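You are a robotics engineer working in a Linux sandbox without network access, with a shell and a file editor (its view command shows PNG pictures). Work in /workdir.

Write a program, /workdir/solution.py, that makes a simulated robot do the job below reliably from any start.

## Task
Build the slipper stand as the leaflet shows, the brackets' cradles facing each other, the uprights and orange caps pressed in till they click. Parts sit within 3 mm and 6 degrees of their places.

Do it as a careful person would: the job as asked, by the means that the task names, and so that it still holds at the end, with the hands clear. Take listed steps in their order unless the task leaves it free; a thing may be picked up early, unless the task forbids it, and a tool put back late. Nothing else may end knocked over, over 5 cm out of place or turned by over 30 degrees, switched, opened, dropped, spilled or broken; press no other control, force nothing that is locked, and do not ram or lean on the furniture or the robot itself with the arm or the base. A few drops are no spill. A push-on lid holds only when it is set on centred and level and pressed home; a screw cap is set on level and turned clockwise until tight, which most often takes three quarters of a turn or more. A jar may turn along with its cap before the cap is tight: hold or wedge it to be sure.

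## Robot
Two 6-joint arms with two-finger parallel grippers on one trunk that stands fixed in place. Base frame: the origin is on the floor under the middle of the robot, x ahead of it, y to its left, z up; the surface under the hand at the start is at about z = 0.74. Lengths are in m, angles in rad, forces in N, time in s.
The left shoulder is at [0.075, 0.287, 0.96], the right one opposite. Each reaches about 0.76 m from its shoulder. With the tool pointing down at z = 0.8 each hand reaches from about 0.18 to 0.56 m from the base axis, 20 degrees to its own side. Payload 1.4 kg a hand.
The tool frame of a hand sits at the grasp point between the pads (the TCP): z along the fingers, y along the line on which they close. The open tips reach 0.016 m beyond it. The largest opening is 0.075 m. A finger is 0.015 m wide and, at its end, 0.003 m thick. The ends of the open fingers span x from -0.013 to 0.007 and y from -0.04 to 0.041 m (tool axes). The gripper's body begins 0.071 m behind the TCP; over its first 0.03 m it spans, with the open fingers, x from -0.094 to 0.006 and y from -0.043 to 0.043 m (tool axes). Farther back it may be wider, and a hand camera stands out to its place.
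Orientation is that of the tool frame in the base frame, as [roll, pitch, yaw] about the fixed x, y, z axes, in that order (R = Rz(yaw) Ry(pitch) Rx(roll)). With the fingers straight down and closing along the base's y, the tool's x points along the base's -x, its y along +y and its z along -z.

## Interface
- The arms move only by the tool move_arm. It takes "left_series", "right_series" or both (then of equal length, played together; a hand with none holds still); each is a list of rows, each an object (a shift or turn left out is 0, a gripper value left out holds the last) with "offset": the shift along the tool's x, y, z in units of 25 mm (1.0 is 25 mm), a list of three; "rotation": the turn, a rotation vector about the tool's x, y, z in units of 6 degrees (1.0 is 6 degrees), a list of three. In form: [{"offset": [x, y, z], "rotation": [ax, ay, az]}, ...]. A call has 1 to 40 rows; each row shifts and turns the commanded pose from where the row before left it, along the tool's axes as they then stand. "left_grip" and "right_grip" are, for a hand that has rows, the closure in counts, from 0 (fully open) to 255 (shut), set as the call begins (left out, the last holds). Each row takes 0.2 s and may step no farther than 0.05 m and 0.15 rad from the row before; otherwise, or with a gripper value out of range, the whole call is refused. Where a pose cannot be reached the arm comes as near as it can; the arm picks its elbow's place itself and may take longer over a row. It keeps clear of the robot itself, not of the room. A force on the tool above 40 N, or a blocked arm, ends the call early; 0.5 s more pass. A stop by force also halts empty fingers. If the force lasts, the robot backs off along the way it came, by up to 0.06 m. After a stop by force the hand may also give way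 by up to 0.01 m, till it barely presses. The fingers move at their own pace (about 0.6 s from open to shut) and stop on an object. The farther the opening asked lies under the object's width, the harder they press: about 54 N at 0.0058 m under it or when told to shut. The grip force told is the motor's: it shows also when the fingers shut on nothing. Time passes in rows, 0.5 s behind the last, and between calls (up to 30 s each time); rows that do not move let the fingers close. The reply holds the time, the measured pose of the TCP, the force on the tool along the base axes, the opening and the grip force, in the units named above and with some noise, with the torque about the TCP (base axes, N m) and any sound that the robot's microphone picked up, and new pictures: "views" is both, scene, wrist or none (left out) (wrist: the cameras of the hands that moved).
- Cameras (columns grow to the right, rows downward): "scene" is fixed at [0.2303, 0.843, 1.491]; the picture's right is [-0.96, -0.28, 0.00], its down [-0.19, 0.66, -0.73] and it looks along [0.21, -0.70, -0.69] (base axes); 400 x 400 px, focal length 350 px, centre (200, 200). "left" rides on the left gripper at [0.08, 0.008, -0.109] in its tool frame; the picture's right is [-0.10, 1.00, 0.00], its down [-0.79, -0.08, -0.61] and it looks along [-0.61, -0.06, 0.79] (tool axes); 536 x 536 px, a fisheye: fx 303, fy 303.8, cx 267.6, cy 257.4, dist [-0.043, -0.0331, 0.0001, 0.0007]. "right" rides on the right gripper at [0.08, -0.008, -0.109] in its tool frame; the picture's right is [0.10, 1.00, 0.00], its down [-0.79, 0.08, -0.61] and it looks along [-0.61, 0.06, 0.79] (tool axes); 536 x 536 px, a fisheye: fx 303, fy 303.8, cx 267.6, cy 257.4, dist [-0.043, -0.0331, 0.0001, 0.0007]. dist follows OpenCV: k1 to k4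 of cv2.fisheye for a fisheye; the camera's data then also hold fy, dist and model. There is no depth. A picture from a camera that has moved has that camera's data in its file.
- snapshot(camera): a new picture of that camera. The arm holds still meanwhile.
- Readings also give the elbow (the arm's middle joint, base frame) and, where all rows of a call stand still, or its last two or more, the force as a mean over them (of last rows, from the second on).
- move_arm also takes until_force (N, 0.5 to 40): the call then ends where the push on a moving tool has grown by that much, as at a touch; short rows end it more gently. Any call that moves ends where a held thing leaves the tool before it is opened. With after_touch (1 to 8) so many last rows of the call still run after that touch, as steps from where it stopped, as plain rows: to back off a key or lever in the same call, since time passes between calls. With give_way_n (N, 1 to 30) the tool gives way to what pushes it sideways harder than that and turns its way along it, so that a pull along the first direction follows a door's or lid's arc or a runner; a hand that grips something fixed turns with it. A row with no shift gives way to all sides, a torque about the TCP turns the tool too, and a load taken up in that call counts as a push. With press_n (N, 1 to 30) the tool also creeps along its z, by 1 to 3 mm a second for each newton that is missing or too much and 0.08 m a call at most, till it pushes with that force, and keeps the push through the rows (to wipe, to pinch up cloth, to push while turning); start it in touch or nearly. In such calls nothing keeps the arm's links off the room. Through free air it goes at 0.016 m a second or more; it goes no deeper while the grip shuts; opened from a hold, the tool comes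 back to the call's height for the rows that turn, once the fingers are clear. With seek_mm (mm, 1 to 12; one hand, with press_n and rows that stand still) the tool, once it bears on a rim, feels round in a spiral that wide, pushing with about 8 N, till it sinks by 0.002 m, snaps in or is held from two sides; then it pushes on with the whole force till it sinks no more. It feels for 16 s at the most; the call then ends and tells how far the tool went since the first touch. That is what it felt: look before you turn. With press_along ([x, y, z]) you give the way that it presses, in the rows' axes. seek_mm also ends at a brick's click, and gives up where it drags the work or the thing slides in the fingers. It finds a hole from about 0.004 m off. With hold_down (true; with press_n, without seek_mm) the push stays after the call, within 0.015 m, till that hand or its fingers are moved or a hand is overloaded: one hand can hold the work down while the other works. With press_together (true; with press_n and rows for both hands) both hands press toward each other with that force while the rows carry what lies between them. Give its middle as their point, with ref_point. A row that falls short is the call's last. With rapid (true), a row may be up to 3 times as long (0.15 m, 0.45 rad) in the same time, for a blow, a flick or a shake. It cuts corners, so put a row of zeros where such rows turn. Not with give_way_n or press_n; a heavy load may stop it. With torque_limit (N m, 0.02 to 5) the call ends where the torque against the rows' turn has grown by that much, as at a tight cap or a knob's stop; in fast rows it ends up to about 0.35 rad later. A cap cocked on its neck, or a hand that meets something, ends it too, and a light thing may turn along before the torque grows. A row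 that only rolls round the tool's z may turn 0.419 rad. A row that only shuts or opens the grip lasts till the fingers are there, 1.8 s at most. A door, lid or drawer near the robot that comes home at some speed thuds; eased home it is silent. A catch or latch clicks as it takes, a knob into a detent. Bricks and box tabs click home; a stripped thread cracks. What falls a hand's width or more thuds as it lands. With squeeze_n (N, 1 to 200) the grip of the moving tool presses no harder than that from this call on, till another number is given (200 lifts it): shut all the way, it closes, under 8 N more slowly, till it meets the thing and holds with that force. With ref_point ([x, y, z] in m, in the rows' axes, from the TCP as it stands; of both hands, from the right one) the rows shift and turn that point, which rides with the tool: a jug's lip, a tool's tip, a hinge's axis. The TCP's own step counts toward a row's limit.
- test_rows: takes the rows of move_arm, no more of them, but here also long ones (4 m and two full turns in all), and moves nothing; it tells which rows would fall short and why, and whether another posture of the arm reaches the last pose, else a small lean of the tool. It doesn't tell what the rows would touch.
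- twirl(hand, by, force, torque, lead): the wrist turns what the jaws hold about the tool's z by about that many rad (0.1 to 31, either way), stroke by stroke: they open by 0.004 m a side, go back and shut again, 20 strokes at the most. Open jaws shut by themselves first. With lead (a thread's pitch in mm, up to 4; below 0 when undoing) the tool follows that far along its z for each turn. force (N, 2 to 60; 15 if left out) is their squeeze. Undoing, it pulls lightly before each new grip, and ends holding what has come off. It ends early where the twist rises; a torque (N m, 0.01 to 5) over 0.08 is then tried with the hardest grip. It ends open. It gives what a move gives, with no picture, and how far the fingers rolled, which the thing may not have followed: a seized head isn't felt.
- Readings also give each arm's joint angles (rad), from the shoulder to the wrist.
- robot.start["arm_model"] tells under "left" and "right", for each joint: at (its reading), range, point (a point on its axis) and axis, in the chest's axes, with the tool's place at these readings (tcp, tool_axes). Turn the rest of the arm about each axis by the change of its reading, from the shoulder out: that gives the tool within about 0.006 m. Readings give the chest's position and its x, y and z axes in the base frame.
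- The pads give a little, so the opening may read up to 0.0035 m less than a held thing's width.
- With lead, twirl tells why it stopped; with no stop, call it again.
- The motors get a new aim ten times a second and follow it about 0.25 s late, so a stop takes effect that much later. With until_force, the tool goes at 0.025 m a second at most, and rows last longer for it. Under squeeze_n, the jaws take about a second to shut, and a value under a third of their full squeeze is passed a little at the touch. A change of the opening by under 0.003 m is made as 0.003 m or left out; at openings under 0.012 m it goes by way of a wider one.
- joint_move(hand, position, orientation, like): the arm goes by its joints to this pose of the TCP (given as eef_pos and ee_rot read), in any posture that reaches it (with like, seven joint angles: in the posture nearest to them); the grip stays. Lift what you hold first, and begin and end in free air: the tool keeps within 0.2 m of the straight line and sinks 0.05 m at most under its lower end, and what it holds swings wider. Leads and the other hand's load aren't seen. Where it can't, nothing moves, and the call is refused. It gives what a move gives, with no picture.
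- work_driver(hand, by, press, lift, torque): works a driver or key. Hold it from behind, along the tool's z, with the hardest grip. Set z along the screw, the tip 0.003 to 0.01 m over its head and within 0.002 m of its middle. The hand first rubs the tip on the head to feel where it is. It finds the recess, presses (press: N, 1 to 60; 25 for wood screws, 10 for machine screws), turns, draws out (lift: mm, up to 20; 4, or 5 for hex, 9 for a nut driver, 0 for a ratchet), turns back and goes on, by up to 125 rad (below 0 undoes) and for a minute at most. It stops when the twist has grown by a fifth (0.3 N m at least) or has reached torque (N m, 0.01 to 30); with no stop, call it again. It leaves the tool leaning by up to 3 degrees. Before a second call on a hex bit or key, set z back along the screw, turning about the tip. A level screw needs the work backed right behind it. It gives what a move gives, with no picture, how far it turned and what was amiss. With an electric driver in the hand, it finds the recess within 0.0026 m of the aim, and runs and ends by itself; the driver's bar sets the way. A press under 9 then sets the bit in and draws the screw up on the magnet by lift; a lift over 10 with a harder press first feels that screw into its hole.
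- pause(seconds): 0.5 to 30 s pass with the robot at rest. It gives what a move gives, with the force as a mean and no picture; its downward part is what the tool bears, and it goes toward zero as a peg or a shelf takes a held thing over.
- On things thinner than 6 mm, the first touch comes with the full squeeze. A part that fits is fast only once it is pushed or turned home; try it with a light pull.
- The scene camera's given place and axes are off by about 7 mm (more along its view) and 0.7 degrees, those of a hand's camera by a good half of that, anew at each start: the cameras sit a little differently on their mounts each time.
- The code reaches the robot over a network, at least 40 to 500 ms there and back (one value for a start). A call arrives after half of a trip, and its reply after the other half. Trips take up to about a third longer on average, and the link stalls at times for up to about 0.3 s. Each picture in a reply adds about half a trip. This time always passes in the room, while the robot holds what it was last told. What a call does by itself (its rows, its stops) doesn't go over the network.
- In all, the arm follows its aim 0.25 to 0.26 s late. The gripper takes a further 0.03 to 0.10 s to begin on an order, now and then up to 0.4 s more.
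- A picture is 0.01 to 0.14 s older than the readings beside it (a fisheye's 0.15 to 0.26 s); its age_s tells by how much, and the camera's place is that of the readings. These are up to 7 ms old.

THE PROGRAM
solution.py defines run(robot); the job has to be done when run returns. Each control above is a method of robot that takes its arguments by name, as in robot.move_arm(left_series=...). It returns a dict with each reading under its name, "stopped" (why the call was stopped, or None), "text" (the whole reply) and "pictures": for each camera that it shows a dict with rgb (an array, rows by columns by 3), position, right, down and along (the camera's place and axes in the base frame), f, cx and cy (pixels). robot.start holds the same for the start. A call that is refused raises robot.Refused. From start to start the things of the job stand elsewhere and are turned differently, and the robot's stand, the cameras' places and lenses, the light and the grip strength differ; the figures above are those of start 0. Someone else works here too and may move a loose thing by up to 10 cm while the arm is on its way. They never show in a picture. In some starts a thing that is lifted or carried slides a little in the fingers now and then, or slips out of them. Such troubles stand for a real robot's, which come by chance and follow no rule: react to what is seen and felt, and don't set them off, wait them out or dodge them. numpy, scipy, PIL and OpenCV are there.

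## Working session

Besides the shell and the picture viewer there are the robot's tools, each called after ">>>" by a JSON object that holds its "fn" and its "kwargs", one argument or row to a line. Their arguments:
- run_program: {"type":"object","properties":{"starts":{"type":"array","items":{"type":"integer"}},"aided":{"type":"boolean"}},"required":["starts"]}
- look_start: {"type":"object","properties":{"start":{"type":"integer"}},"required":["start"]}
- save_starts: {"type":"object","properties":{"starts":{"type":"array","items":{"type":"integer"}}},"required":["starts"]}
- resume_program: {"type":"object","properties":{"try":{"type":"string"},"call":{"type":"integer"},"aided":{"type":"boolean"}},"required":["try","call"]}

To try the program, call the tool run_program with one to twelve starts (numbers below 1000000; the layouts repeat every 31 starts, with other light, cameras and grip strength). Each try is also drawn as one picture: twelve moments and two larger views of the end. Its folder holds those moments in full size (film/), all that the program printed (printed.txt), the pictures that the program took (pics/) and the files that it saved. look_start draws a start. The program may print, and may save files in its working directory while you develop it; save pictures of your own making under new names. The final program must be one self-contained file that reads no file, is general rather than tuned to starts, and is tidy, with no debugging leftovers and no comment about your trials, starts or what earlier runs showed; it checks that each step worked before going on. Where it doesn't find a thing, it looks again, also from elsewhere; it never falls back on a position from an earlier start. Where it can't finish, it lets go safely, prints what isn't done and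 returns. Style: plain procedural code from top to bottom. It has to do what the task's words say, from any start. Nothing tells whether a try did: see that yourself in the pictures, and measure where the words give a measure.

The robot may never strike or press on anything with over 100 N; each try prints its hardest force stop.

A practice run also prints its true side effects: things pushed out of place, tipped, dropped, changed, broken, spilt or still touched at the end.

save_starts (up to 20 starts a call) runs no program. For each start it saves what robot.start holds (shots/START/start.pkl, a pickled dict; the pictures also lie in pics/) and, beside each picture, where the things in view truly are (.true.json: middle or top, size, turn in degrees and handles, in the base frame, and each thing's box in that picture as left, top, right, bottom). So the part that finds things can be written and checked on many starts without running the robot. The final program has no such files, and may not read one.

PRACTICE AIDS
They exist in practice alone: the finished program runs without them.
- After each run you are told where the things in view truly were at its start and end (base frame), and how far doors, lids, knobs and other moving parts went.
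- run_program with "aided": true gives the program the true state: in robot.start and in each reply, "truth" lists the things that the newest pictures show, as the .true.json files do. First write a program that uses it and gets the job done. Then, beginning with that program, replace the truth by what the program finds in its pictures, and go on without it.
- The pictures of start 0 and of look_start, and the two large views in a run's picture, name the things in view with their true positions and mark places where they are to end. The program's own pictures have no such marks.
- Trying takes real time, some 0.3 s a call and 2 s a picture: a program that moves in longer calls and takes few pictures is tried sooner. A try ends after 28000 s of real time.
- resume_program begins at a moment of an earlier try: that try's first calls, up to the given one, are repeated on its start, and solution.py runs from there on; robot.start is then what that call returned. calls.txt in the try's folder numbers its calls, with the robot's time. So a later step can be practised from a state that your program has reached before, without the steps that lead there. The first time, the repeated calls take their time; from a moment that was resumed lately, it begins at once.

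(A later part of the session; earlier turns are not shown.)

```bash
cd /workdir && cat src/6_plan.py
```

```text
# ---------------------------------------------------------------- room to move

def beads(a, b, radius, spacing):
    """Balls (x, y, z, radius) along a line."""
    points = np.linspace(a, b, int(np.ceil(norm(np.subtract(b, a)) / spacing)) + 1)
    return np.c_[points, np.broadcast_to(radius, len(points))]


def finger_balls():
    rows = []
    for z in (0.013, 0.008, 0.002, -0.005, -0.013, -0.023, -0.034, -0.046, -0.058):
        x0, x1, inner, outer = (np.interp(-z, -FINGER[:, 0], column) for column in FINGER.T[1:])
        thick, thin = (outer - inner) / 2, (min(outer, 0.006) - inner) / 2
        row = beads((x1 - thick, inner + thick, z), (x0 + thin, inner + thin, z), 0, 0.005 + 0.7 * thick)
        row[:, 3] = np.linspace(thick, thin, len(row)) * 1.15
        rows.append(row)
    return np.vstack(rows + [beads((-0.082, 0.011, -0.068), (-0.005, 0.011, -0.068), 0.014, 0.016)])


FINGER_BALLS = finger_balls()
LINK_BALLS = {2: beads((-0.06, 0, 0.08), (-0.06, 0, 0.245), 0.046, 0.04),
              3: np.array([(-0.058, 0, 0.074, 0.046)]),
              6: np.vstack([np.c_[grid(np.linspace(-0.08, -0.008, 5), np.linspace(-0.034, 0.034, 5), [-0.082]),
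                                  np.full(25, 0.02)],
                            beads((-0.044, 0, -0.115), (-0.044, 0, -0.19), 0.036, 0.025),
                            beads((-0.005, 0, -0.122), (0.06, 0, -0.12), 0.012, 0.014), [(0.088, 0, -0.119, 0.026)]])}
PART_BALLS = {'tube': beads(-0.0685 * Z, 0.0685 * Z, 0.007, 0.01),
              'rod': beads(-0.147 * Z, 0.147 * Z, 0.0065, 0.012),
              'cap': np.array([(0, 0, 0, 0.012), (0, 0, -0.011, 0.005)]),
              'bracket': np.vstack([beads((-0.095, 0, z), (0.095, 0, z), 0.013, 0.016) for z in (0.01, 0.028)])}
ROOM = [box((-1, 1), (-1, 1), (-0.1, TABLE_TOP), 0), box((-0.05, 0.5), (0.45, 0.9), (TABLE_TOP, 0.09), 0)]
TRUNK = [box((-0.18, 0.178), (-0.44, 0.44), (0.83, 0.9), 0), cylinder(0.05, 0.9, 1.6, 0),
         cylinder(0.065, 0.9, 1.0, 0, pose((0.065, 0.3, 0))), cylinder(0.065, 0.9, 1.0, 0, pose((0.065, -0.3, 0)))]


def moved_balls(T, balls):
    centres = carry(T, balls[:, :3])
    return np.concatenate([centres, np.broadcast_to(balls[:, 3:], centres.shape[:-1] + (1,))], -1)


def hand_balls(opening):
    one = FINGER_BALLS + (0, opening / 2, 0, 0)
    return np.vstack([one, one * (1, -1, 1, 1), LINK_BALLS[6]])


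def arm_balls(arm, q, opening, load=None):
    """Balls that fill the forearm, the hand and what it holds."""
    F, hand = true_frames(arm, q), hand_balls(opening)
    if load is not None:
        hand = np.vstack([hand, moved_balls(load['hold'], PART_BALLS[load['kind']])])
    return np.concatenate([moved_balls(F[6], hand)] + [moved_balls(F[k], LINK_BALLS[k]) for k in (2, 3)], -2)


def obstacles(arm, but=None):
    """What is in an arm's way. A part that has gone out of sight may still be where it was."""
    parts = [(SHAPES[p['kind']], T) for p in PARTS for T in (p['pose'], p['ghost'])
             if T is not None and p['arm'] is None and p is not but]
    return [(BOARD[:1] + BOARD[2:] + ROOM, np.eye(4)), (TRUNK, base_of(arm))] + parts


def clearance(balls, bodies, horizon=0.02):
    """For each set of balls, its least gap to the bodies and a measure of how hemmed in it is."""
    flat = balls.reshape(-1, 4).astype(np.float32)
    low, high = (np.ascontiguousarray((flat[:, :3] + side * (flat[:, 3:] + horizon)).T) for side in (-1, 1))
    least, crowding = np.full(balls[..., 0, 0].size, horizon), np.zeros(balls[..., 0, 0].size)
    for shape, T in bodies:
        for s in (s for s in shape if s['stuff'] != HOLE):
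            corners = carry(T, s['corners']).astype(np.float32)
            a, b = corners.min(0), corners.max(0)
            near = np.flatnonzero((low[2] < b[2]) & (low[1] < b[1]) & (high[1] > a[1]))
            near = near[(low[0, near] < b[0]) & (high[0, near] > a[0]) & (high[2, near] > a[2])]
            if len(near):
                planes = (s['planes'] @ inv(T)).astype(np.float32)
                gap = np.full(len(least), horizon, np.float32)
                np.minimum.at(gap, near // balls.shape[-2],
                              (planes[:, :3] @ flat[near, :3].T + planes[:, 3:]).max(0) - flat[near, 3])
                least = np.minimum(least, gap)
                crowding += np.exp(-np.maximum(gap, 0) / 0.004) - np.exp(-horizon / 0.004)
    return least.reshape(balls.shape[:-2]), crowding.reshape(balls.shape[:-2])


def wrist_reach(q):
    """How far out from the base's axis the wrist is."""
    return np.sin(np.cumsum(q[..., 1:4], -1) - (0, 0.24, 0)) @ (0.264, 0.252, 0.074)


def strain(arm, q):
    """How awkward joint angles are; infinite out of range, with a straight elbow or the wrist over the base."""
    low, high = np.maximum(arm['limits'][:, 0], (-1.7, -0.9, 0.42, -9, -1.3, -9)), arm['limits'][:, 1]
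    room = np.minimum(q - low, np.minimum(high, (1.7, 9, 2.85, 9, 1.3, 9)) - q)
    cost = 2 * np.exp(-np.maximum(room, 0) / 0.12).sum(-1) + 0.4 * q[..., 4] ** 2 + 0.15 * q[..., 5] ** 2
    cost = cost + np.exp((0.08 - wrist_reach(q)) / 0.03) + 6 * np.exp((0.42 - q[..., 2]) / 0.15)
    return np.where((room.min(-1) > 0.07) & (wrist_reach(q) > 0.08), cost, np.inf)


def route(arm, goal, opening):
    """Rows of joint angles that lead to the goal with room to spare, or None."""
    start, bodies = arm['q'], obstacles(arm)
    lifts = np.array([(0, -1, 0, 0, 0, 0), (0, 0, -1, 1, 0, 0), (0, -1, 0.6, 0.4, 0, 0), (0, 0, 0, -1, 0, 0)])
    best = (-np.inf, None)
    for size in (0.08, 0.16, 0.25, 0.35, 0.45, 0.55, 0.65, 0.75):
        vias = np.array([start, goal]) + size * (RANDOM.random((14, 2, 4)) * (1, 1, 1, 0.5) @ lifts
                                                 + RANDOM.normal(0, 0.15, (14, 2, 6)))
        vias[::2] += RANDOM.uniform(0, 0.4, (7, 2, 1)) * np.array([goal - start, start - goal])
        vias = np.clip(vias, arm['limits'][:, 0] + 0.08, arm['limits'][:, 1] - 0.08)
        vias[..., 2] = np.maximum(vias[..., 2], 0.45)
        paths = []
        for corners in [[start, goal]] * (best[1] is None) + [[start, *via, goal] for via in vias]:
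            counts = (np.abs(np.diff(corners, axis=0)) * (12, 11, 10, 7, 6, 6)).sum(1) * 1.5
            paths.append(np.vstack([start, eased(corners, counts)]))
        paths.sort(key=len)
        balls = arm_balls(arm, np.vstack(paths), opening, arm['held'])
        cuts = np.cumsum([len(p) for p in paths])[:-1]
        for path, gap, tips in zip(paths, np.split(clearance(balls, bodies, 0.03)[0], cuts),
                                   np.split(balls[:, 0, :3], cuts)):
            wanted = np.min([gap[end] - 0.002 + 0.2 * norm(tips - tips[end], axis=1) for end in (0, -1)], 0)
            spare = (gap - np.minimum(wanted, 0.025)).min()
            reach = wrist_reach(path)
            if spare > best[0] and gap.min() > min(0.003, gap[0] - 0.001) and reach.min() > min(0.06, reach[0] - 0.005):
                best = (spare, np.vstack([path[2:-1:2], path[-1:]]))
            if best[0] >= 0:
                return best[1]
    return best[1]


def travel(arm, goal, opening=None):
    """Takes the tool to a pose, round whatever is in the way. The other arm gets out of the way first."""
    for other in ARMS.values():
        if other is not arm and not other['parked']:
            park(other)
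    path = route(arm, joints_for(arm, goal), max(arm['width'], opening or 0))
    return path is not None and follow(arm, path, opening)


def park(arm):
    side = 1 if arm['hand'] == 'left' else -1
    path = route(arm, np.array([side * 0.45, -0.3, 1.75, 1.2, 0, 0]), arm['width'])
    arm['parked'] = path is not None and follow(arm, path)


def aimed(yaw, pitch):
    """The tool's turn for fingers that point down, tilted forward by pitch, the camera on the near side."""
    return spin(Z, yaw) @ spin(Y, np.pi - pitch)


def viewpoint(arm, point, distance, variety, side):
    """The cost and pose of the tool with which its camera best sees a point, if it can from that side of it.
    The cost has a random share of up to variety."""
    turns, sight = aimed(*(grid(np.arange(-120, 121, 10), np.arange(-30, 61, 10)) * DEG).T), unit(Z - 0.25 * X)
    tools = pose(point) @ turns @ pose(-arm['mount'][:3, 3] - distance * sight)
    q = joints_for(arm, tools)
    cost = strain(arm, q) + 6 + (tools[:, :3, :3] @ sight) @ (6 * Z + 3.5 * side) + variety * RANDOM.random(len(q))
    cost[clearance(arm_balls(arm, q, arm['width'], arm['held']), obstacles(arm), 0.03)[0] < 0.02] = np.inf
    return cost.min(), tools[cost.argmin()]


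# ---------------------------------------------------------------- grasps

def round_grasps(places, depth, slants=np.arange(-180, 180, 10) * DEG):
    """Grasps of a round part by the place on its axis and the slant (first index) and the side (second)."""
    holds = grid(places, slants)
    return pose(holds[:, None, :1] * Z) @ aimed(np.arange(0, 360, 10) * DEG, holds[:, 1:]) @ pose(-depth * Z)


def bar_grasps(places, depth):
    """Grasps of a tube or a rod: deep in the fingers, or, where it lies on the ground, with their very tips."""
    slants = np.r_[-130:-40:10, 50:140:10] * DEG
    depths = TOE[2] - (0.004 - 0.006 * np.abs(np.cos(slants))) / np.abs(np.sin(slants))
    low = [round_grasps(places, d, [s]) for d, s in zip(depths, slants)]
    return np.concatenate([round_grasps(places, depth)] + low)


def cap_grasps():
    """Across the head, or from end to end."""
    ends = [pose(-0.004 * Z) @ spin(Z, np.arange(0, 360, 10) * DEG) @ spin(X, roll) @ pose(-depth * Z)
            for roll in (-np.pi / 2, np.pi / 2) for depth in (0.007, 0.011)]
    return np.concatenate([round_grasps([0.0035, -0.003], 0.01), ends])


def bracket_grasps():
    """Across the width or the height from any side, and, to roll it, by a cradle or a sleeve."""
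    x, slant, side = grid(np.linspace(-0.05, 0.05, 5), np.arange(-60, 61, 10) * DEG, (0, np.pi)).T
    grasps = [pose(np.outer(x, X) + place) @ spin(X, roll * DEG) @ aimed(side, slant) @ pose(-depth * Z)
              for place, roll, depth in (((0, -0.002, 0.014), 0, 0.005), ((0, -0.002, 0.008), 180, 0.005),
                                         ((0, 0, 0.0175), -90, 0.008), ((0, 0, 0.0175), 90, 0.008))]
    for xs, y, z in ((CRADLES[1:3], -0.0075, 0.029), ((-HALF_DEPTH, HALF_DEPTH), 0, 0.04)):
        x, slant, side = grid(xs, np.arange(-130, 131, 10) * DEG, (-np.pi / 2, np.pi / 2)).T
        grasps += [pose(np.outer(x, X) + (0, y, z)) @ aimed(side, slant) @ pose(-0.011 * Z)]
    return np.concatenate(grasps)[:, None]


GRASPS = {'tube': bar_grasps(np.linspace(-0.06, 0.06, 9), 0.003),
          'rod': bar_grasps(np.linspace(-0.1, -0.04, 4), 0.004),
          'cap': cap_grasps(),
          'bracket': bracket_grasps()}


def thickness(kind, hold):
    """A part's width between the fingers; hold is its pose in the tool's frame."""
    if kind == 'bracket':
        return hold[..., 1, :3] ** 2 @ (0.022, 0.0215, 0.027)
    return {'tube': 0.013, 'rod': 0.012, 'cap': 0.0236}[kind]


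def raised(T, height):
    return pose(height * Z) @ T


def backed(T, distance):
    """A tool pose drawn back, between straight up and along the fingers."""
    return pose(distance * unit(Z - T[..., :3, 2])) @ T


def grasp_costs(arm, part, seat, grasps):
    """For each way of holding it, the cost of the best grasp of the part in a seat, and that grasp.
    Where the arm has failed before, the costs are higher and the choice varies."""
    kind, T = part['kind'], seat_pose(seat)
    tools, cost = T @ grasps, np.full(grasps.shape[:2], np.inf)
    tip = carry(inv(grasps[:, 0]), [TIPS[kind]])
    in_sight = unit(carry(inv(arm['mount']), tip))[..., 2] > np.cos((47 if seat['depth'] else 75) * DEG)
    good = in_sight & (tools[..., 2, 2] < 0.2)
    if kind == 'bracket' and seat['depth']:
        good &= np.abs(grasps[..., 2, 1]) + np.abs(grasps[..., 0, 1]) < 0.5
    if good.any():
        up = tools[good][:, 2, :3]
        cost[good] = (1.5 * (1 + up[:, 2]) ** 2 + 2 * np.exp(4 * up @ arm['mount'][:3, 2])
                      + strain(arm, joints_for(arm, tools[good])))
    if kind in ('tube', 'rod'):
        cost += 2 * (norm(grasps[..., :2, 3], axis=-1) > 0.006)
    if kind == 'rod' and seat['depth']:
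        cost += 6 * tools[..., 2, 1] ** 2
    failures = sum(norm(place - T[:3, 3]) < 0.012 for place in arm['failures'])
    cost += 12 * norm(tip, axis=-1) + failures * RANDOM.uniform(3, 7, cost.shape)
    opening = np.min(thickness(kind, inv(grasps))) + 0.016
    bodies = obstacles(arm, part) + [(SHAPES[kind], T)]
    for way, weight in ((raised(tools, 0.04), 0), (backed(tools, 0.05), 1), (tools, 2),
                        (backed(tools, 0.022), 1)):
        good = np.isfinite(cost)
        if good.any():
            q = joints_for(arm, way[good])
            cost[good] += 0.2 * strain(arm, q)
            if weight:
                gap, crowding = clearance(arm_balls(arm, q, opening), bodies)
                cost[good] += np.where(gap > 0.0012, weight * crowding, np.inf)
    return cost.min(1), grasps[np.arange(len(grasps)), cost.argmin(1)]


# ---------------------------------------------------------------- seats

# An upside-down bracket is set down at this slant, from which it falls on its back.
TOPPLING = pose(0.0375 * Z, -135 * DEG * X)
SHOVE = 0.045
SPOTS = RANDOM.uniform((-0.15, -0.42, -np.pi), (0.1, 0.2, np.pi), (3, 3000, 3))


def new_seat(T, depth=0, rides=False):
    """A place for a part, which goes in by depth from above. One that rides is given in the bottom's frame."""
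    return dict(pose=T, depth=depth, rides=rides, final=False)


def seat_pose(seat):
    return PARTS[0]['pose'] @ seat['pose'] if seat['rides'] else seat['pose']


def final_seats(kind):
    """The places of a kind of part in the stand, in the order of work: left before right, far before near."""
    corners = grid([HALF_WIDTH, -HALF_WIDTH], [HALF_DEPTH, -HALF_DEPTH])[:, ::-1]
    places = {'tube': [pose((x, y, SOCKET_TOP - DEPTHS['tube'] + 0.075)) for x, y in corners],
              'bracket': [pose((0, -HALF_WIDTH, BRACKET_Z), np.pi * Z), pose((0, HALF_WIDTH, BRACKET_Z))],
              'rod': [pose((x, 0, BRACKET_Z + 0.0213), X * np.pi / 2) for x in CRADLES],
              'cap': [pose((x, y, BRACKET_Z + 0.0452)) for x, y in corners]}
    return [new_seat(T, DEPTHS[kind], True) for T in places[kind]]


def sits_in(part, seat, height):
    """Whether a part is in a seat, with both its ends less than height above their places."""
    if part['pose'] is None or part['arm'] is not None:
        return False
    ends, places = (carry(T, ENDS[part['kind']]) for T in (part['pose'], seat_pose(seat)))
    ways = [ends, ends[::-1]] if part['kind'] == 'rod' else [ends]
    return any((np.abs(way - places) < (0.008, 0.008, height)).all() for way in ways)


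def is_in_the_way(part, seat):
    balls = moved_balls(part['pose'], PART_BALLS[part['kind']])
    return clearance(balls[None], [(SHAPES[part['kind']], seat_pose(seat))])[0][0] < 0.012


def half_way_seats(part):
    """Free seats in which a part can be left, to be taken anew or by the other hand."""
    kind = part['kind']
    seats = [] if kind == 'rod' else final_seats(kind)
    if kind == 'bracket':
        seats += [new_seat(s['pose'] @ spin(Z, np.pi), s['depth'], True) for s in seats]
    others = [p['pose'][:3, 3] for p in PARTS if p is not part and p['pose'] is not None]
    seats = [s for s in seats if norm(others - seat_pose(s)[:3, 3], axis=1).min() > 0.02]
    as_it_lies = max(RESTS[kind], key=lambda rest: rest[2, :3] @ place_of(part)[2, :3])
    rests = {'tube': [], 'rod': [], 'bracket': RESTS[kind][:1], 'cap': RESTS[kind][:2]}[kind]
    if kind != 'tube' or as_it_lies[2, 2] < 0.5:
        rests = rests + [as_it_lies]
    if kind == 'bracket' and as_it_lies[2, 2] < -0.5:
        rests = [TOPPLING, as_it_lies]
    for rest, spots in zip(rests, SPOTS):
        places = pose(spots * (1, 1, 0), spots * Z) @ rest
        balls = moved_balls(places, PART_BALLS[kind])
        bodies = obstacles(ARMS['left'], part)[1:] + [(BOARD[2:], np.eye(4))]
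        gap = clearance(np.concatenate([balls, balls + (0, 0, 0.02, 0)], 1), bodies)[0]
        free = (np.abs(balls[..., :2]) < (0.16, 0.43)).all((1, 2)) & (gap > (0.018 if kind == 'cap' else 0.01))
        for stop in part['stops']:
            free &= norm(places[:, :3, 3] - stop, axis=1) > 0.005
        seats += [new_seat(T) for T in places[free][:40 if kind == 'cap' else 70]]
    return seats


def next_move(part, goal, half_way):
    """The first of the moves that take a part to its goal most easily, straight or by the half-way seats."""
    turns = [np.eye(4), spin(X, np.pi)] if part['kind'] == 'rod' else [np.eye(4)]
    seats = [new_seat(part['pose'] @ turn) for turn in turns]
    seats += [dict(goal, pose=goal['pose'] @ turn, final=True) for turn in turns] + half_way
    table = [[grasp_costs(arm, part, seat, GRASPS[part['kind']]) for arm in ARMS.values()] for seat in seats]
    costs = np.array([[cost for cost, _ in row] for row in table], np.float32).reshape(len(seats), -1)
    steps = np.array([(row + costs).min(1) for row in costs]) + [5 + 100 * seat['depth'] for seat in seats]
    rest = np.array([0 if seat['final'] else 20 if seat['pose'][2, 2] == TOPPLING[2, 2] else np.inf for seat in seats])
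    for _ in range(4):
        rest[2 * len(turns):] = np.minimum(rest, (steps + rest).min(1))[2 * len(turns):]
    total = (steps + rest)[:len(turns)]
    a, b = np.unravel_index(total.argmin(), total.shape)
    hand, hold = divmod((costs[a] + costs[b]).argmin(), len(GRASPS[part['kind']]))
    grasp, there = table[a][hand][1][hold], table[b][hand][1][hold]
    return dict(cost=total.min(), part=part, arm=list(ARMS.values())[hand], grasp=turns[a] @ grasp,
                seat=dict(seats[b], pose=seats[b]['pose'] @ there @ inv(turns[a] @ grasp)))


def suited(arm, seat):
    """The cost of setting the held part into a seat, and the seat turned to suit the hand."""
    part = arm['held']
    turns = spin(Z, np.arange(0, 1 if part['kind'] == 'bracket' else 360, 5) * DEG)
    cost, grasp = grasp_costs(arm, part, seat, (turns @ inv(part['hold']))[None])
    return cost[0], dict(seat, pose=seat['pose'] @ grasp[0] @ part['hold'])


def best_move(parts, goal):
    """The next move towards filling a seat with one of the parts; its cost is infinite if there is none."""
    moves = sorted((next_move(part, goal, []) for part in parts), key=lambda move: move['cost'])
    best = moves[0]
    for move in sorted(moves, key=lambda move: -move['part']['pose'][2, 2]):
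        if best['cost'] > (22 if move is moves[0] else 30):
            best = min(best, next_move(move['part'], goal, half_way_seats(move['part'])), key=lambda m: m['cost'])
    return best


def best_shove(part):
    """The cost, the arm, the tool's first pose and the way of the shove that takes a part farthest into the open."""
    balls, bodies = moved_balls(part['pose'], PART_BALLS[part['kind']]), obstacles(ARMS['left'], part)
    yaw, pitch, heading = RANDOM.uniform((-2.1, -0.4, -np.pi), (2.1, 1.4, np.pi), (5000, 3)).T
    ways, met = spin(Z, heading)[:, :3, 0], RANDOM.choice(balls[balls[:, 2] < balls[:, 2].min() + 0.008], len(yaw))
    tools = pose(met[:, :3] - ways * (met[:, 3:] + 0.011) - 0.15 * met[:, 3:] * Z) @ aimed(yaw, pitch) @ pose(-TOE)
    costs = np.tile(2 * pitch ** 2 + RANDOM.random(len(yaw)), (len(ARMS), 1))
    for share in (0.2, 0.4, 0.7):
        moved = balls + np.pad(share * SHOVE * ways, ((0, 0), (0, 1)))[:, None]
        costs += 10 * (clearance(moved * (1, 1, 1, 0.6), bodies)[0] < 0)
    costs += 6 * clearance(moved + (0, 0, 0.004, 0.004), bodies)[1]
    out = (np.abs(moved[..., :2].mean(1)) / (0.18, 0.52)).max(1)
    costs += np.where(out < 1, 8 * out ** 2, np.inf)
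    for arm, cost in zip(ARMS.values(), costs):
        for way, but in ((tools, None), (raised(tools, 0.04), None), (pose(SHOVE / 2 * ways) @ tools, part),
                         (pose(SHOVE * ways) @ tools, part)):
            q = joints_for(arm, way)
            cost += strain(arm, q) / 2
            good = np.isfinite(cost)
            cost[good] += np.where(clearance(arm_balls(arm, q[good], 0), obstacles(arm, but))[0] > 0.0015, 0, np.inf)
    hand, best = np.unravel_index(costs.argmin(), costs.shape)
    return costs.min(), list(ARMS.values())[hand], tools[best], SHOVE * ways[best]
```

```bash
cd /workdir && for f in dev/t2.py dev/insp.py dev/rv.py dev/lg.py dev/capz.py dev/mk.sh dev/ed.py; do echo "=== $f"; cat $f; done; ls runs | tail -15
```

```text
=== dev/t2.py
from rv import *
D=load('023_start1020'); ims=[]
for g in ((444,446),(590,592),(598,600),(624,626)):
    views=[at(D,n)[1] for n in g]
    part=PARTS[13]; part['pose']=None
    T0=pose((0.016,-0.3725,0))@RESTS['cap'][2]
    for doubt,reach in((spread((3,3,0.5),(0.5,0.5,0.01)),(8,4,3)),(spread((3,3,3),(5,5,0.01)),(8,4,3,3,2.5))):
        s,T,c=tried(part,T0,pose(T0[:3,3]),doubt,views,reach); print(g,round(s,1),(T[:3,3]*1000).round(1),(T[:3,2]*57).round(1),c)
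    s,T,c=tried(part,T0,pose(T0[:3,3]),spread((3,3,0.5),(0.5,0.5,0.01)),views,(8,4,3))
    part['pose']=T
    for v in views:
        B=known_bodies(); im=overlay(v,B+v['hand'],[14],5); ims.append(crop(v,im,T[:3,3],38,5))
cv2.imwrite('/workdir/v/a.png',np.vstack([np.hstack(ims[:4]),np.hstack(ims[4:])]))
=== dev/insp.py
# insp.py RUN part n n [n..] : identify a part from these looks, from the pose it had at the first, and by pick_out
import sys; sys.path.insert(0,'/workdir/dev')
from rv import *
D=load(sys.argv[1]); num=int(sys.argv[2])
for g in sys.argv[3:]:
    ns=[int(n) for n in g.split(',')]; views=[]; T=None
    for n in ns:
        arm,v=at(D,n); views.append(v); T=PARTS[num-1]['pose'] if T is None else T
    p=PARTS[num-1]; p['pose']=None; t=time.process_time()
    if T is not None:
        identify(p,line_of(p['kind'],T),views); print(g,'from',six_(T),str(DEBUG[-1][:3]).replace('np.float64',''),'%.0fs'%(time.process_time()-t))
    else:
        DEBUG.clear(); pick_out(views); print(g,'search',None if p['pose'] is None else six_(p['pose']),str([d[:2] for d in DEBUG if d[0][1]>0]).replace('np.float64',''),'%.0fs'%(time.process_time()-t))
=== dev/rv.py
# review looks of a run
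import sys; sys.path.insert(0,'/workdir/dev')
from util import *
from PIL import Image
import os
def load(run):
    run=f'/workdir/runs/{run}'
    D=pickle.load(open(f'{run}/dbg.pkl','rb'))
    pics=sorted((f for f in glob.glob(f'{run}/pics/*.png') if 'scene' not in f), key=lambda f:(int(os.path.basename(f).split('_')[0]),f))
    if len(pics)==len(D['looks'])+2: pics=pics[2:]
    D['pics']=pics; D['run']=run
    return D
def picture(f):
    j=json.load(open(f[:-4]+'.json')); j['rgb']=np.array(Image.open(f).convert('RGB')); return j
def restore(s):
    a,p,extra=pickle.loads(s); ARMS.clear(); ARMS.update(a); PARTS[:]=p
    for k,v in extra.items():
        g=getattr(sol,k); g.clear(); (g.update if isinstance(g,dict) else g.extend)(v)
def upgrade():
    for p in PARTS:
        p.setdefault('ghost',None); p.setdefault('losses',0)
        if 'firm' not in p: p['firm']=p['done'] or p['kind'] in('tube','rod') and p['pose'] is not None and p['arm'] is None and p['hold'] is None
def at(D,n,do=True,hand=None):
    """n: call number, or (None,k) for the k-th look"""
    k=n[1] if isinstance(n,tuple) else [i for i,l in enumerate(D['looks']) if l[0]==n and hand in (None,l[1])][0]
    _,hand,s,w=D['looks'][k]; restore(s); upgrade(); f=D['pics'][k]; assert hand in f,(f,hand)
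    v=new_view(picture(f)); arm=ARMS[hand]
    if do: v['sure']=locate(arm,v,[PARTS[i-1] for i in w])
    else: v['camera']=camera_of(arm,arm['q'])
    return arm,v
def crop(v,im,p,r,k):
    u=project(v,carry(inv(v['camera']),[p]))[0]; u=np.clip(u,r,536-r).astype(int)
    return im[(u[1]-r)*k:(u[1]+r)*k,(u[0]-r)*k:(u[0]+r)*k]
def plain(v,k,g=0.7):
    im=cv2.resize(v['rgb'][:,:,::-1].astype(np.uint8),None,fx=k,fy=k,interpolation=cv2.INTER_CUBIC)
    return ((im/255.)**g*255).astype(np.uint8)
def wire(v,im,shape,T,k,col=(0,255,0)):
    eye=carry(inv(T),[v['camera'][:3,3]])[0]
    for s in shape:
        front=s['planes'][:,:3]@eye+s['planes'][:,3]>0
        for a,b,f,g in s['edges']:
            if (front[f] or front[g]) and (front[f]!=front[g] or s['planes'][f,:3]@s['planes'][g,:3]<0.5):
                P=carry(T,np.linspace(s['corners'][a],s['corners'][b],max(2,int(norm(s['corners'][a]-s['corners'][b])/0.0015))))
                way=unit(P-v['camera'][:3,3]); d=cast([(shape,T)],v['camera'][:3,3],way)[0]
                P=P[d>norm(P-v['camera'][:3,3],axis=1)-0.0005]
                for u in project(v,carry(inv(v['camera']),P)): cv2.circle(im,tuple((((u+0.5)*k-0.5)*16).astype(int)),14,col,-1,cv2.LINE_AA,4)
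    return im
=== dev/lg.py
# lg.py RUN [from [to]] [grep regex]: condensed log
import sys,glob,re
run=glob.glob(f'/workdir/runs/{sys.argv[1]}')[0]
a=int(sys.argv[2]) if len(sys.argv)>2 else 0; b=int(sys.argv[3]) if len(sys.argv)>3 else 9999
pat=sys.argv[4] if len(sys.argv)>4 else '.'
out=[]
for l in open(run+'/log.txt'):
    m=re.match(r'\[(\d+) (\d+)s\] (.*)',l)
    if not m: out.append(l.rstrip()); continue
    n=int(m[1]); t=m[3]
    if not a<=n<=b or not re.search(pat,t) or 'CHECKPOINT' in t: continue
    t=re.sub(r'\s+',' ',t).replace('[ ','[').replace(' ]',']').replace('-0. ','0 ').replace('-0.]','0]').replace('. ',' ').replace('.]',']').strip()
    t=t.replace('[0 0 0 0 0 0]','').replace(' True','').replace('look right','R').replace('look left','L')
    if t.startswith('truth'): t=re.sub(r'@\[.*?\]','',t); out[-1:]=[(out[-1] if out else '')+' '+t[6:].replace('| stand ERR','S')]; continue
    if t.startswith('push') and out and ' push' in out[-1]: out[-1]+=' | '+re.sub(r'moved \[(\S+ \S+ \S+).*',r'\1',t[5:]); continue
    if t.startswith('push'): t=re.sub(r'moved \[(\S+ \S+ \S+).*',r'\1',t)
    out.append(f'{n} {t}'[:260])
print('\n'.join(out))
=== dev/capz.py
# capz.py RUN x y z(mm) r n n n : raw zoomed crops round a board point
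from rv import *
if os.path.exists('/workdir/v/a.png'): os.remove('/workdir/v/a.png')
D=load(sys.argv[1]); ims=[]; P=None
for a in sys.argv[2:]:
    if ',' in a: P=np.array([float(x) for x in a.split(',')])/1000; continue
    arm,v=at(D,int(a)); p=arm['held']; c=place_of(p)[:3,3] if p else P
    im=crop(v,plain(v,4),c,40,4).copy(); cv2.putText(im,a,(4,18),0,0.6,(0,255,0),2); ims.append(im)
while len(ims)%5: ims.append(0*ims[0])
cv2.imwrite('/workdir/v/a.png',np.vstack([np.hstack(ims[i:i+5]) for i in range(0,len(ims),5)]))
=== dev/mk.sh
#!/bin/bash
# usage: mk.sh [extra dev files] -> solution.py and build/sol.py; with no extras solution.py is the final program
cd /workdir
cat src/*.py dev/ident.py | sed "s/^    if best\[0\] < (0.68 if new/    view['share'] = best[0]\n&/" > build/sol.py
if [ $# = 0 ]; then cat src/*.py > solution.py; else cat build/sol.py "$@" > solution.py; fi
python -m py_compile solution.py && wc -l solution.py
=== dev/ed.py
def sub(f,a,b):
    f='/workdir/'+f; s=open(f).read(); assert s.count(a)==1,(f,a,s.count(a)); open(f,'w').write(s.replace(a,b))
def between(f,a,b,new):
    f='/workdir/'+f; s=open(f).read(); i=s.index(a); j=s.index(b,i) if b else len(s); open(f,'w').write(s[:i]+new+s[j:])
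022_start1010
022_start1011
022_start1012
023_start1003
023_start1013
023_start1014
023_start1015
023_start1016
023_start1017
023_start1018
023_start1019
023_start1020
023_start1021
023_start1022
023_start1027
```

```bash
cd /workdir && cat dev/dbg.py dev/log.py dev/y1.py | cut -c1-200
```

```text
# ================================================================ DEV ONLY
import copy, pickle, time, functools, traceback
np.set_printoptions(precision=1, suppress=True, linewidth=220)
DBG = dict(n=0, t=0.0, looks=[], calls=[], checks={})
def six(T): return untwist(T) * np.r_[[1000] * 3, [1 / DEG] * 3]
def mm(v): return np.asarray(v) * np.r_[[1000] * 3, [1 / DEG] * 3][:len(v)]
LOG = []
def say(*a): LOG.append(' '.join(['[%d %.0fs]' % (DBG['n'], DBG['t'])] + [str(x) for x in a]))
def snapshot_state():
    robots = {h: a.pop('robot') for h, a in ARMS.items()}
    extra = {k: globals()[k] for k in ('SEATS', 'VIEWS', 'HOME') if k in globals() and k != 'VIEWS'}
    s = pickle.dumps((ARMS, PARTS, extra))
    for h, r in robots.items(): ARMS[h]['robot'] = r
    return s
def restore_state(s, robot):
    a, p, extra = pickle.loads(s)
    ARMS.clear(); ARMS.update(a); PARTS[:] = p
    for k, v in extra.items():
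        g = globals()[k]; g.clear(); (g.update if isinstance(g, dict) else g.extend)(v)
    for arm in ARMS.values(): arm['robot'] = robot
def checkpoint(name):
    DBG['checks'][name] = (DBG['n'], snapshot_state()); say('CHECKPOINT', name)
class Proxy:
    def __init__(s, r): s.r = r; s.start = r.start; s.Refused = r.Refused
    def __getattr__(s, name):
        def call(**k):
            rep = getattr(s.r, name)(**k); DBG['n'] += 1; DBG['t'] = rep.get('time_s', DBG['t'])
            DBG['calls'].append((DBG['n'], name, {a: b for a, b in rep.items() if a not in ('pictures',)},
                                 {h: (a['aim'].copy(), a['sense'].copy()) for h, a in ARMS.items()}))
            if 'truth' in rep: DBG['truth'] = rep['truth']
            tail = [l for l in rep['text'].split('\n') if l and not l.startswith(('left_', 'right_', 'time_s', 'chest', 'left joints', 'right joints', 'stops so far'))]
            if name != 'snapshot' and tail: say('TEXT', name, ' / '.join(tail)[:300])
            return rep
        return call
def wrap(name):
    def deco(f):
        old = globals()[name]; globals()[name] = functools.partial(f, old); return f
    return deco
@wrap('locate')
def _locate(old, arm, view, watched=()):
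    DBG['looks'].append((DBG['n'], arm['hand'], snapshot_state(), [p['number'] for p in watched]))
    ps = [PARTS[0]] + [p for p in PARTS[1:] if p['pose'] is not None and (p['arm'] is arm or any(p is w for w in watched))]
    was = [(p['pose'] if p['arm'] is None else p['hold']).copy() for p in ps]
    before = tool_of(arm); ok = old(arm, view, watched)
    def diff(a, b): return mm(np.r_[b[:3, 3] - a[:3, 3], untwist(b @ inv(a))[3:]])
    say('look', arm['hand'], ok, '%.2f' % view['share'], 'jump', -mm(miss_of(arm, before, np.zeros(3)))[:3], 'stand', diff(was[0], ps[0]['pose'])[[0, 1, 5]],
        *['| %s%d %d/%d %s' % (p['kind'], p['number'], p['seen'][1], p['seen'][0], diff(w, p['pose'] if p['arm'] is None else p['hold'])) for p, w in zip(ps[1:], was[1:])])
    return ok
def dump():
    pickle.dump(DBG, open('dbg.pkl', 'wb')); open('log.txt', 'w').write('\n'.join(LOG) + '\n')
def truth_of(name):
    b = DBG.get('board')
    return [(mm(np.array(t['centre']) - b), t['yaw'], t['tilt']) for t in DBG.get('truth', []) if name in t['name']]
def true_offset(part):
    """estimated minus true centre, mm"""
    if 'board' not in DBG or part['pose'] is None: return ''
    kind = part['kind']; c = carry(place_of(part), [{'bracket': (0, -0.0006, 0.02025), 'cap': (0, 0, -0.00375), 'bottom': (0, 0, 0.023)}.get(kind, (0, 0, 0))])[0]
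    L = [t for t in DBG.get('truth', []) if kind in t['name']]
    if not L: return '(unseen)'
    t = min(L, key=lambda t: norm(np.array(t['centre']) - DBG['board'] - c))
    return 'ERR%s@%s y%s t%s' % (mm(c + DBG['board'] - t['centre']), mm(np.array(t['centre']) - DBG['board']).round().astype(int), t['yaw'], t['tilt'])
def name(p): return '%s%d' % (p['kind'], p['number'])
@wrap('look')
def _look(old, arm, *watched):
    v = old(arm, *watched)
    ps = [p for p in PARTS if p['arm'] is arm or any(p is w for w in watched)]
    if ps and 'board' in DBG: say('   truth', *[name(p) + ' ' + true_offset(p) for p in ps], '| stand', true_offset(PARTS[0])[:19])
    return v
@wrap('settle')
def _settle(old, arm, goal, point, slack, *k):
    n = DBG['n']; m = mm(miss_of(arm, goal, point)); r = old(arm, goal, point, slack, *k)
    say('  settle', m, '->', mm(miss_of(arm, goal, point)), 'n', DBG['n'] - n, r); return r
@wrap('lower')
def _lower(old, arm, goal, tip, slack, depth):
    DBG['trace'] = (goal, tip, []); r = old(arm, goal, tip, slack, depth)
    say('  lower', ' '.join(DBG.pop('trace')[2]), 'end', mm(miss_of(arm, goal, tip)), 'F', arm['force']); return r
@wrap('nudge')
def _nudge(old, arm, miss, point, slack):
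    r = old(arm, miss, point, slack)
    if 'trace' in DBG: DBG['trace'][2].append('(%.1f %.1f %.1f)' % tuple(mm(miss_of(arm, *DBG['trace'][:2]))[:3]))
    return r
@wrap('push')
def _push(old, arm, force, point):
    T = tool_of(arm); r = old(arm, force, point); say('  push', str(force) + '!' * (not r), 'moved', -mm(miss_of(arm, T, point)), 'F', arm['force'], 'w', arm['width']); return r
@wrap('travel')
def _travel(old, arm, goal, opening=None):
    t = DBG['t']; r = old(arm, goal, opening)
    say('  travel', arm['hand'], r, '%.0fs' % (DBG['t'] - t), 'miss', mm(miss_of(arm, goal, np.zeros(3)))[:3], 'q', (arm['q'] / DEG).round().astype(int), 'w', arm['width']); return r
@wrap('best_move')
def _best_move(old, parts, goal):
    t = time.process_time(); m = old(parts, goal)
    say('PLAN', name(m['part']), m['arm']['hand'], 'cost %.1f' % m['cost'], 'grasp', six(m['grasp']).round().astype(int), 'to', six(seat_pose(m['seat'])).round().astype(int), 'final' * m['seat']['fina
    return m
@wrap('make_move')
def _make_move(old, move):
    checkpoint('move%d' % len(DBG['checks'])); old(move); say('MOVED', name(move['part']), 'clicked' * move['part']['clicked'], 'fresh' * move['part']['fresh']); dump()
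    late()
for _f in ('pick', 'put', 'press', 'search', 'press_home'):
    def _g(old, *a, _f=_f, **k):
        r = old(*a, **k); say(_f.upper(), r, *(['w', a[0]['width']] if _f == 'pick' else [])); return r
    wrap(_f)(_g)
@wrap('lose')
def _lose(old, part):
    old(part); say('LOST', name(part))
@wrap('pick_out')
def _pick_out(old, views):
    lost = [p for p in PARTS if p['pose'] is None]; t = time.process_time(); old(views)
    say('PICK_OUT', len(views), 'cpu %.0f' % (time.process_time() - t), *['%s %s;' % (name(p), None if p['pose'] is None else six_(p['pose'])) for p in lost])
@wrap('inspect')
def _inspect(old, part):
    old(part); say('INSPECT', name(part), str(DEBUG[-1][:3]).replace('np.float64', ''), true_offset(part))
def begin(robot):
    robot = Proxy(robot)
    if 'STATE' in globals(): restore_state(STATE, robot); return robot
    if 'truth' in robot.start:
        DBG['truth'] = robot.start['truth']
        rod = min((t for t in DBG['truth'] if 'rod' in t['name']), key=lambda t: t['centre'][1])
        DBG['board'] = np.array(rod['centre']) - (0, 0.221, 0.016)
    get_bearings(robot)
    return robot
@wrap('survey')
def _survey(old, kind):
    DBG['sv'] = []; r = old(kind); say('SURVEY', kind, r, *DBG.pop('sv')); return r
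@wrap('tried')
def _tried(old, part, *a):
    r = old(part, *a)
    if 'sv' in DBG: DBG['sv'].append('%s %d/%d' % (name(part), r[2][1], r[2][0]))
    return r
@wrap('feel')
def _feel(old, part, view, rise):
    T = place_of(part); old(part, view, rise); say('  feel', mm(place_of(part)[:3, 3] - T[:3, 3]), true_offset(part))
@wrap('lay_down')
def _lay_down(old, arm, seat):
    old(arm, seat); p = arm['held']; say('  laid', mm(miss_of(arm, seat_pose(seat) @ inv(p['hold']), carry(p['hold'], [TIPS['rod']])[0])), 'F', arm['force'])
def late():
    if DBG['t'] > DBG.get('limit', 9999): raise Exception('too long')
@wrap('view_of')
def _view_of(old, *a):
    late(); return old(*a)
@wrap('resync')
def _resync(old, arm):
    say('RESYNC', arm['hand'], ((arm['aim'] - arm['q']) * 1000).round()); old(arm)
@wrap('best_shove')
def _best_shove(old, part):
    r = old(part); say('SHOVE', name(part), r[1]['hand'], 'cost %.1f' % r[0], six(r[2]).round(), mm(r[3])); return r
@wrap('take_reply')
def _take_reply(old, arm, reply):
    old(arm, reply); arm['force'] = np.array(reply[arm['hand'] + '_ft_force'])
LIMITS = dict(tube=700, bracket=600, rod=600, cap=800)
@wrap('fit_all')
def _fit_all(old, kind):
    checkpoint(kind + ('' if kind not in DBG['checks'] else '_again')); DBG['limit'] = (DBG['t'] or 0) + LIMITS[kind]; DBG['kind'] = kind
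    return old(kind)
@wrap('get_bearings')
def _get_bearings(old, robot):
    if 'STATE' in globals(): DBG['t'] = robot.start.get('time_s', 0); return restore_state(STATE, robot)
    if 'truth' in robot.start:
        DBG['truth'] = robot.start['truth']
        rod = min((t for t in DBG['truth'] if 'rod' in t['name']), key=lambda t: t['centre'][1])
        DBG['board'] = np.array(rod['centre']) - (0, 0.221, 0.016)
    old(robot)
@wrap('run')
def _run(old, robot):
    try: old(Proxy(robot))
    except Exception as e: say(traceback.format_exc() if str(e) != 'too long' else 'TOO LONG'); print(traceback.format_exc()[-300:] if str(e) != 'too long' else 'too long at ' + DBG['kind'])
    dump()
_final = run
def run(robot): return _final(robot)
```

```bash
cd /workdir/dev && python t2.py && python lg.py 023_start1027 690 9999 | tail -40 | cut -c1-240
```

```text
(444, 446) 9.0 [  16.6 -374.2    8.1] [  0.  -0. -57.] (np.float64(51.0), np.float64(37.0))
(444, 446) 17.2 [  16.1 -373.2   10.1] [ -0.2  -0.1 -57. ] (np.float64(47.0), np.float64(43.0))
(590, 592) -6.8 [  15.9 -372.7    8.2] [ -0.  -0. -57.] (np.float64(65.0), np.float64(29.0))
(590, 592) 19.3 [  15.9 -372.8   10.4] [ -0.6   0.5 -57. ] (np.float64(63.0), np.float64(54.0))
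(598, 600) 4.1 [  16.4 -374.5    8.1] [  0.  -0. -57.] (np.float64(67.0), np.float64(41.0))
(598, 600) 15.6 [  16.1 -373.1   10.2] [ -0.2   0.3 -57. ] (np.float64(68.0), np.float64(53.0))
(624, 626) 3.1 [  16.1 -372.2    8.2] [  0.   0. -57.] (np.float64(67.0), np.float64(40.0))
(624, 626) 24.7 [  16.  -373.1   10.2] [ -0.6   0.2 -57. ] (np.float64(66.0), np.float64(61.0))
```

View /workdir/v/a.png

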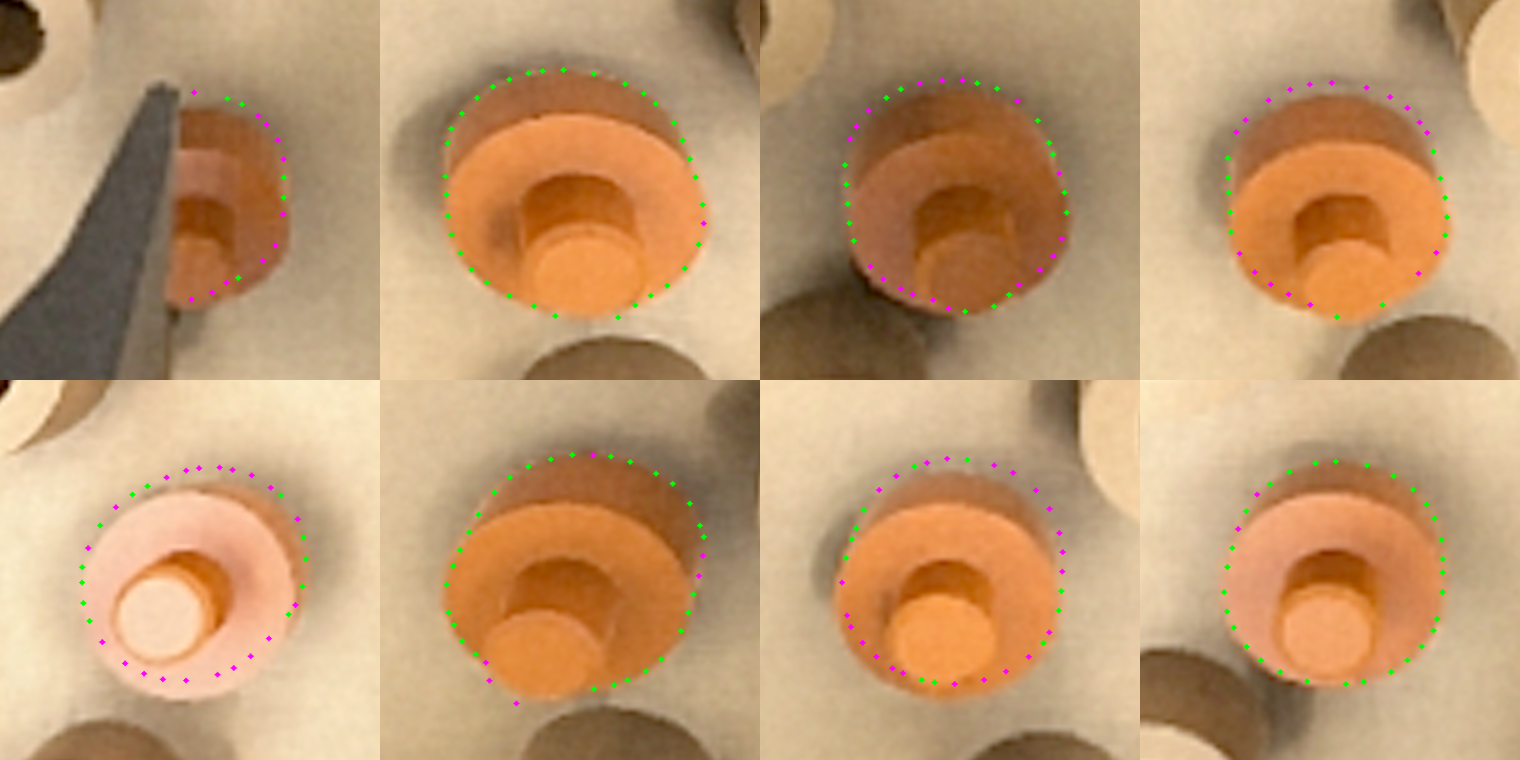

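```bash
cd /workdir/dev && grep -n -i "pop" ../runs/023_start1027/log.txt | cut -c1-200; tail -45 ../runs/023_start1027/log.txt | cut -c1-220
```

```text
423:[586 1098s] TEXT move_arm heard: pop
[602 1133s] look right True 0.82 jump [-1.1 -1.4 -2.4] stand [0.2 0.2 0.1] | cap12 23/34 [ 0. -0.  0.  0. -0. -0.]
[604 1135s] look right True 0.84 jump [ 0.4  0.  -0.2] stand [-0.  0.  0.] | cap12 22/35 [ 0.2 -0.   0.2  0.   0.  -0. ]
[604 1135s]   settle [ 0.9 -0.2 -2.2  0.2 -0.1  0. ] -> [ 0.9 -0.2 -2.2  0.2 -0.1  0. ] n 0 None
[613 1144s]   lower (-0.9 -0.5 -20.8) (-1.4 -0.7 -17.1) (0.6 -0.7 -11.4) (0.4 -0.8 -8.5) (0.4 -0.7 -8.3) (-0.3 -0.5 -4.4) (-0.0 -0.4 -1.8) (-0.7 -0.6 -1.9) (-1.4 -0.8 -2.0) end [-1.4 -0.8 -2.   1.3 -0.4 -1.6] F [-6.3 -0.
[614 1145s]   push 5 moved [ 0.5 -0.2  0.4 -0.  -0.1 -0. ] F [-2.1 -0.2  6.6] w 0.0218
[615 1146s]   push 9 moved [-0.  -2.   0.   0.   0.1 -0.2] F [-1.8 -0.4  9.4] w 0.0218
[615 1146s] PRESS False
[616 1147s] TEXT move_arm heard: snap
[616 1147s]   push 13 moved [-1.4 -0.9 -1.2 -0.1  0.5 -0.2] F [-1.6  0.9 14.3] w 0.0218
[616 1147s] PRESS True
[617 1149s]   push 0 moved [ 0.9  2.3 -1.3  0.  -0.3  0.3] F [-0.5 -0.2  0.3] w 0.0218
[617 1149s] PUT True
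[620 1153s] look right True 0.90 jump [ 0.1 -0.7  0.5] stand [ 0.4  0.2 -0. ] | cap12 20/21 [ 0.4  0.1  0.1  0.  -0.  -0. ]
[620 1153s] MOVED cap12 clicked fresh
[620 1153s] PLAN cap13 right cost 8.9 grasp [ -2   3  13  81 140 -14] to [ -66 -150  201    0    0   70] final cpu 0
[620 1153s] CHECKPOINT move20
[621 1159s]   travel right True 6s miss [-4.9 -0.7 -3.4] q [ -3  22 113  36  18  54] w 0.0407
[622 1159s] look right True 0.75 jump [1.  1.8 1.7] stand [ 0.  -3.   0.2] | cap13 28/30 [-0.1  0.2 -0.  -0.  -0.  -0. ]
[624 1162s] look right True 0.78 jump [-0.2 -0.2 -0.7] stand [0. 0. 0.] | cap13 30/31 [ 0.2 -0.3  0.  -0.  -0.   0. ]
[625 1164s]   settle [ 0.6 -1.3 -1.2  0.3  0.1 -0.1] -> [ 0.6 -1.3 -1.2  0.3  0.1 -0.1] n 0 None
[629 1168s]   settle [ 1.2 -2.2 -7.1  0.3  0.1 -0.1] -> [-0.5  0.7 -0.6  0.2  0.4  0.1] n 4 None
[631 1169s] look right True 0.74 jump [0.6 0.1 0.5] stand [0. 0. 0.] | cap13 20/23 [ 1.   0.7 -0.  -0.  -0.   0. ]
[632 1173s] PICK True w 0.0214
[633 1173s] look right True 0.77 jump [0.1 0.2 0.3] stand [0. 0. 0.] | cap13 20/23 [-0.   0.1 -0.  -0.  -0.   0. ]
[634 1180s]   travel right True 7s miss [0.8 1.6 0.7] q [15 24 72 67  3  4] w 0.0214
[635 1180s] look right True 0.86 jump [ 0.7 -2.2 -1. ] stand [ 0.2  0.6 -0. ] | cap13 17/21 [ 0.  -0.1  0.1  0.   0.   0. ]
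[637 1182s] look right True 0.87 jump [ 0.3 -0.3  0.2] stand [0.  0.3 0. ] | cap13 13/19 [-0.1 -0.  -0.2  0.  -0.  -0. ]
[638 1184s]   settle [ 0.4  2.  -0.1  0.2  0.3 -0. ] -> [-0.3 -0.3  1.1 -0.4  0.4 -0.1] n 1 None
[646 1191s]   lower (-0.4 -1.2 -15.9) (-0.2 -0.7 -13.3) (-0.2 -1.2 -9.4) (-0.2 -0.8 -7.7) (-1.0 -0.8 -3.4) (-0.9 -0.8 -1.6) (-1.2 -0.7 -1.5) (-1.8 -1.0 -1.6) end [-1.8 -1.  -1.6  0.7 -1.3 -3.3] F [-5.4 -1.4  7. ]
[647 1192s]   push 5 moved [ 0.5 -1.1  0.2 -0.1  0.  -0.1] F [-1.  -0.4  9. ] w 0.0214
[648 1193s]   push 9 moved [-0.5 -0.3 -0.4  0.   0.2 -0.1] F [-2.1 -0.9 11.1] w 0.0214
[648 1193s] PRESS False
[649 1194s]   push 13 moved [-0.  -0.1  0.1 -0.   0.   0. ] F [-0.7  0.1 15.9] w 0.0214
[650 1195s] TEXT move_arm heard: snap
[650 1195s]   push 16 moved [-0.8  0.2 -0.5  0.1  0.2  0. ] F [-0.9 -0.5 17.6] w 0.0214
[650 1195s] PRESS True
[651 1196s]   push 0 moved [ 0.1  1.1 -1.6  0.  -0.   0.1] F [-1.8 -0.1 -0.3] w 0.0214
[651 1196s] PUT True
[654 1200s] look right True 0.88 jump [ 0.1 -0.5 -0.3] stand [-0.   0.2  0. ] | cap13 19/21 [-0.1  0.5  0.   0.  -0.   0. ]
[654 1200s] MOVED cap13 clicked fresh
[655 1203s]   travel right True 3s miss [ 1.7  0.8 -2.1] q [19 16 73 54  0 -2] w 0.0304
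[656 1203s] look right True 0.93 jump [ 0.1 -0.7 -0.2] stand [ 0.   0.2 -0. ]
[658 1216s]   travel left True 12s miss [-1.5 -1.5  0.7] q [-26  19  68  51   4   4] w 0.0301
[659 1216s] look left True 0.87 jump [ 0.2 -1.1  1.1] stand [-0.1  0.2 -0.1]
[659 1216s] SURVEY cap True cap12 12/12 cap13 24/24 cap14 10/12 cap15 10/10 rod6 118/118 rod7 91/91 rod8 63/63 rod9 70/71 cap12 8/10 cap13 12/12 cap14 26/27 cap15 15/16 rod6 99/100 rod7 82/82 rod8 64/64 rod9 102/102
```

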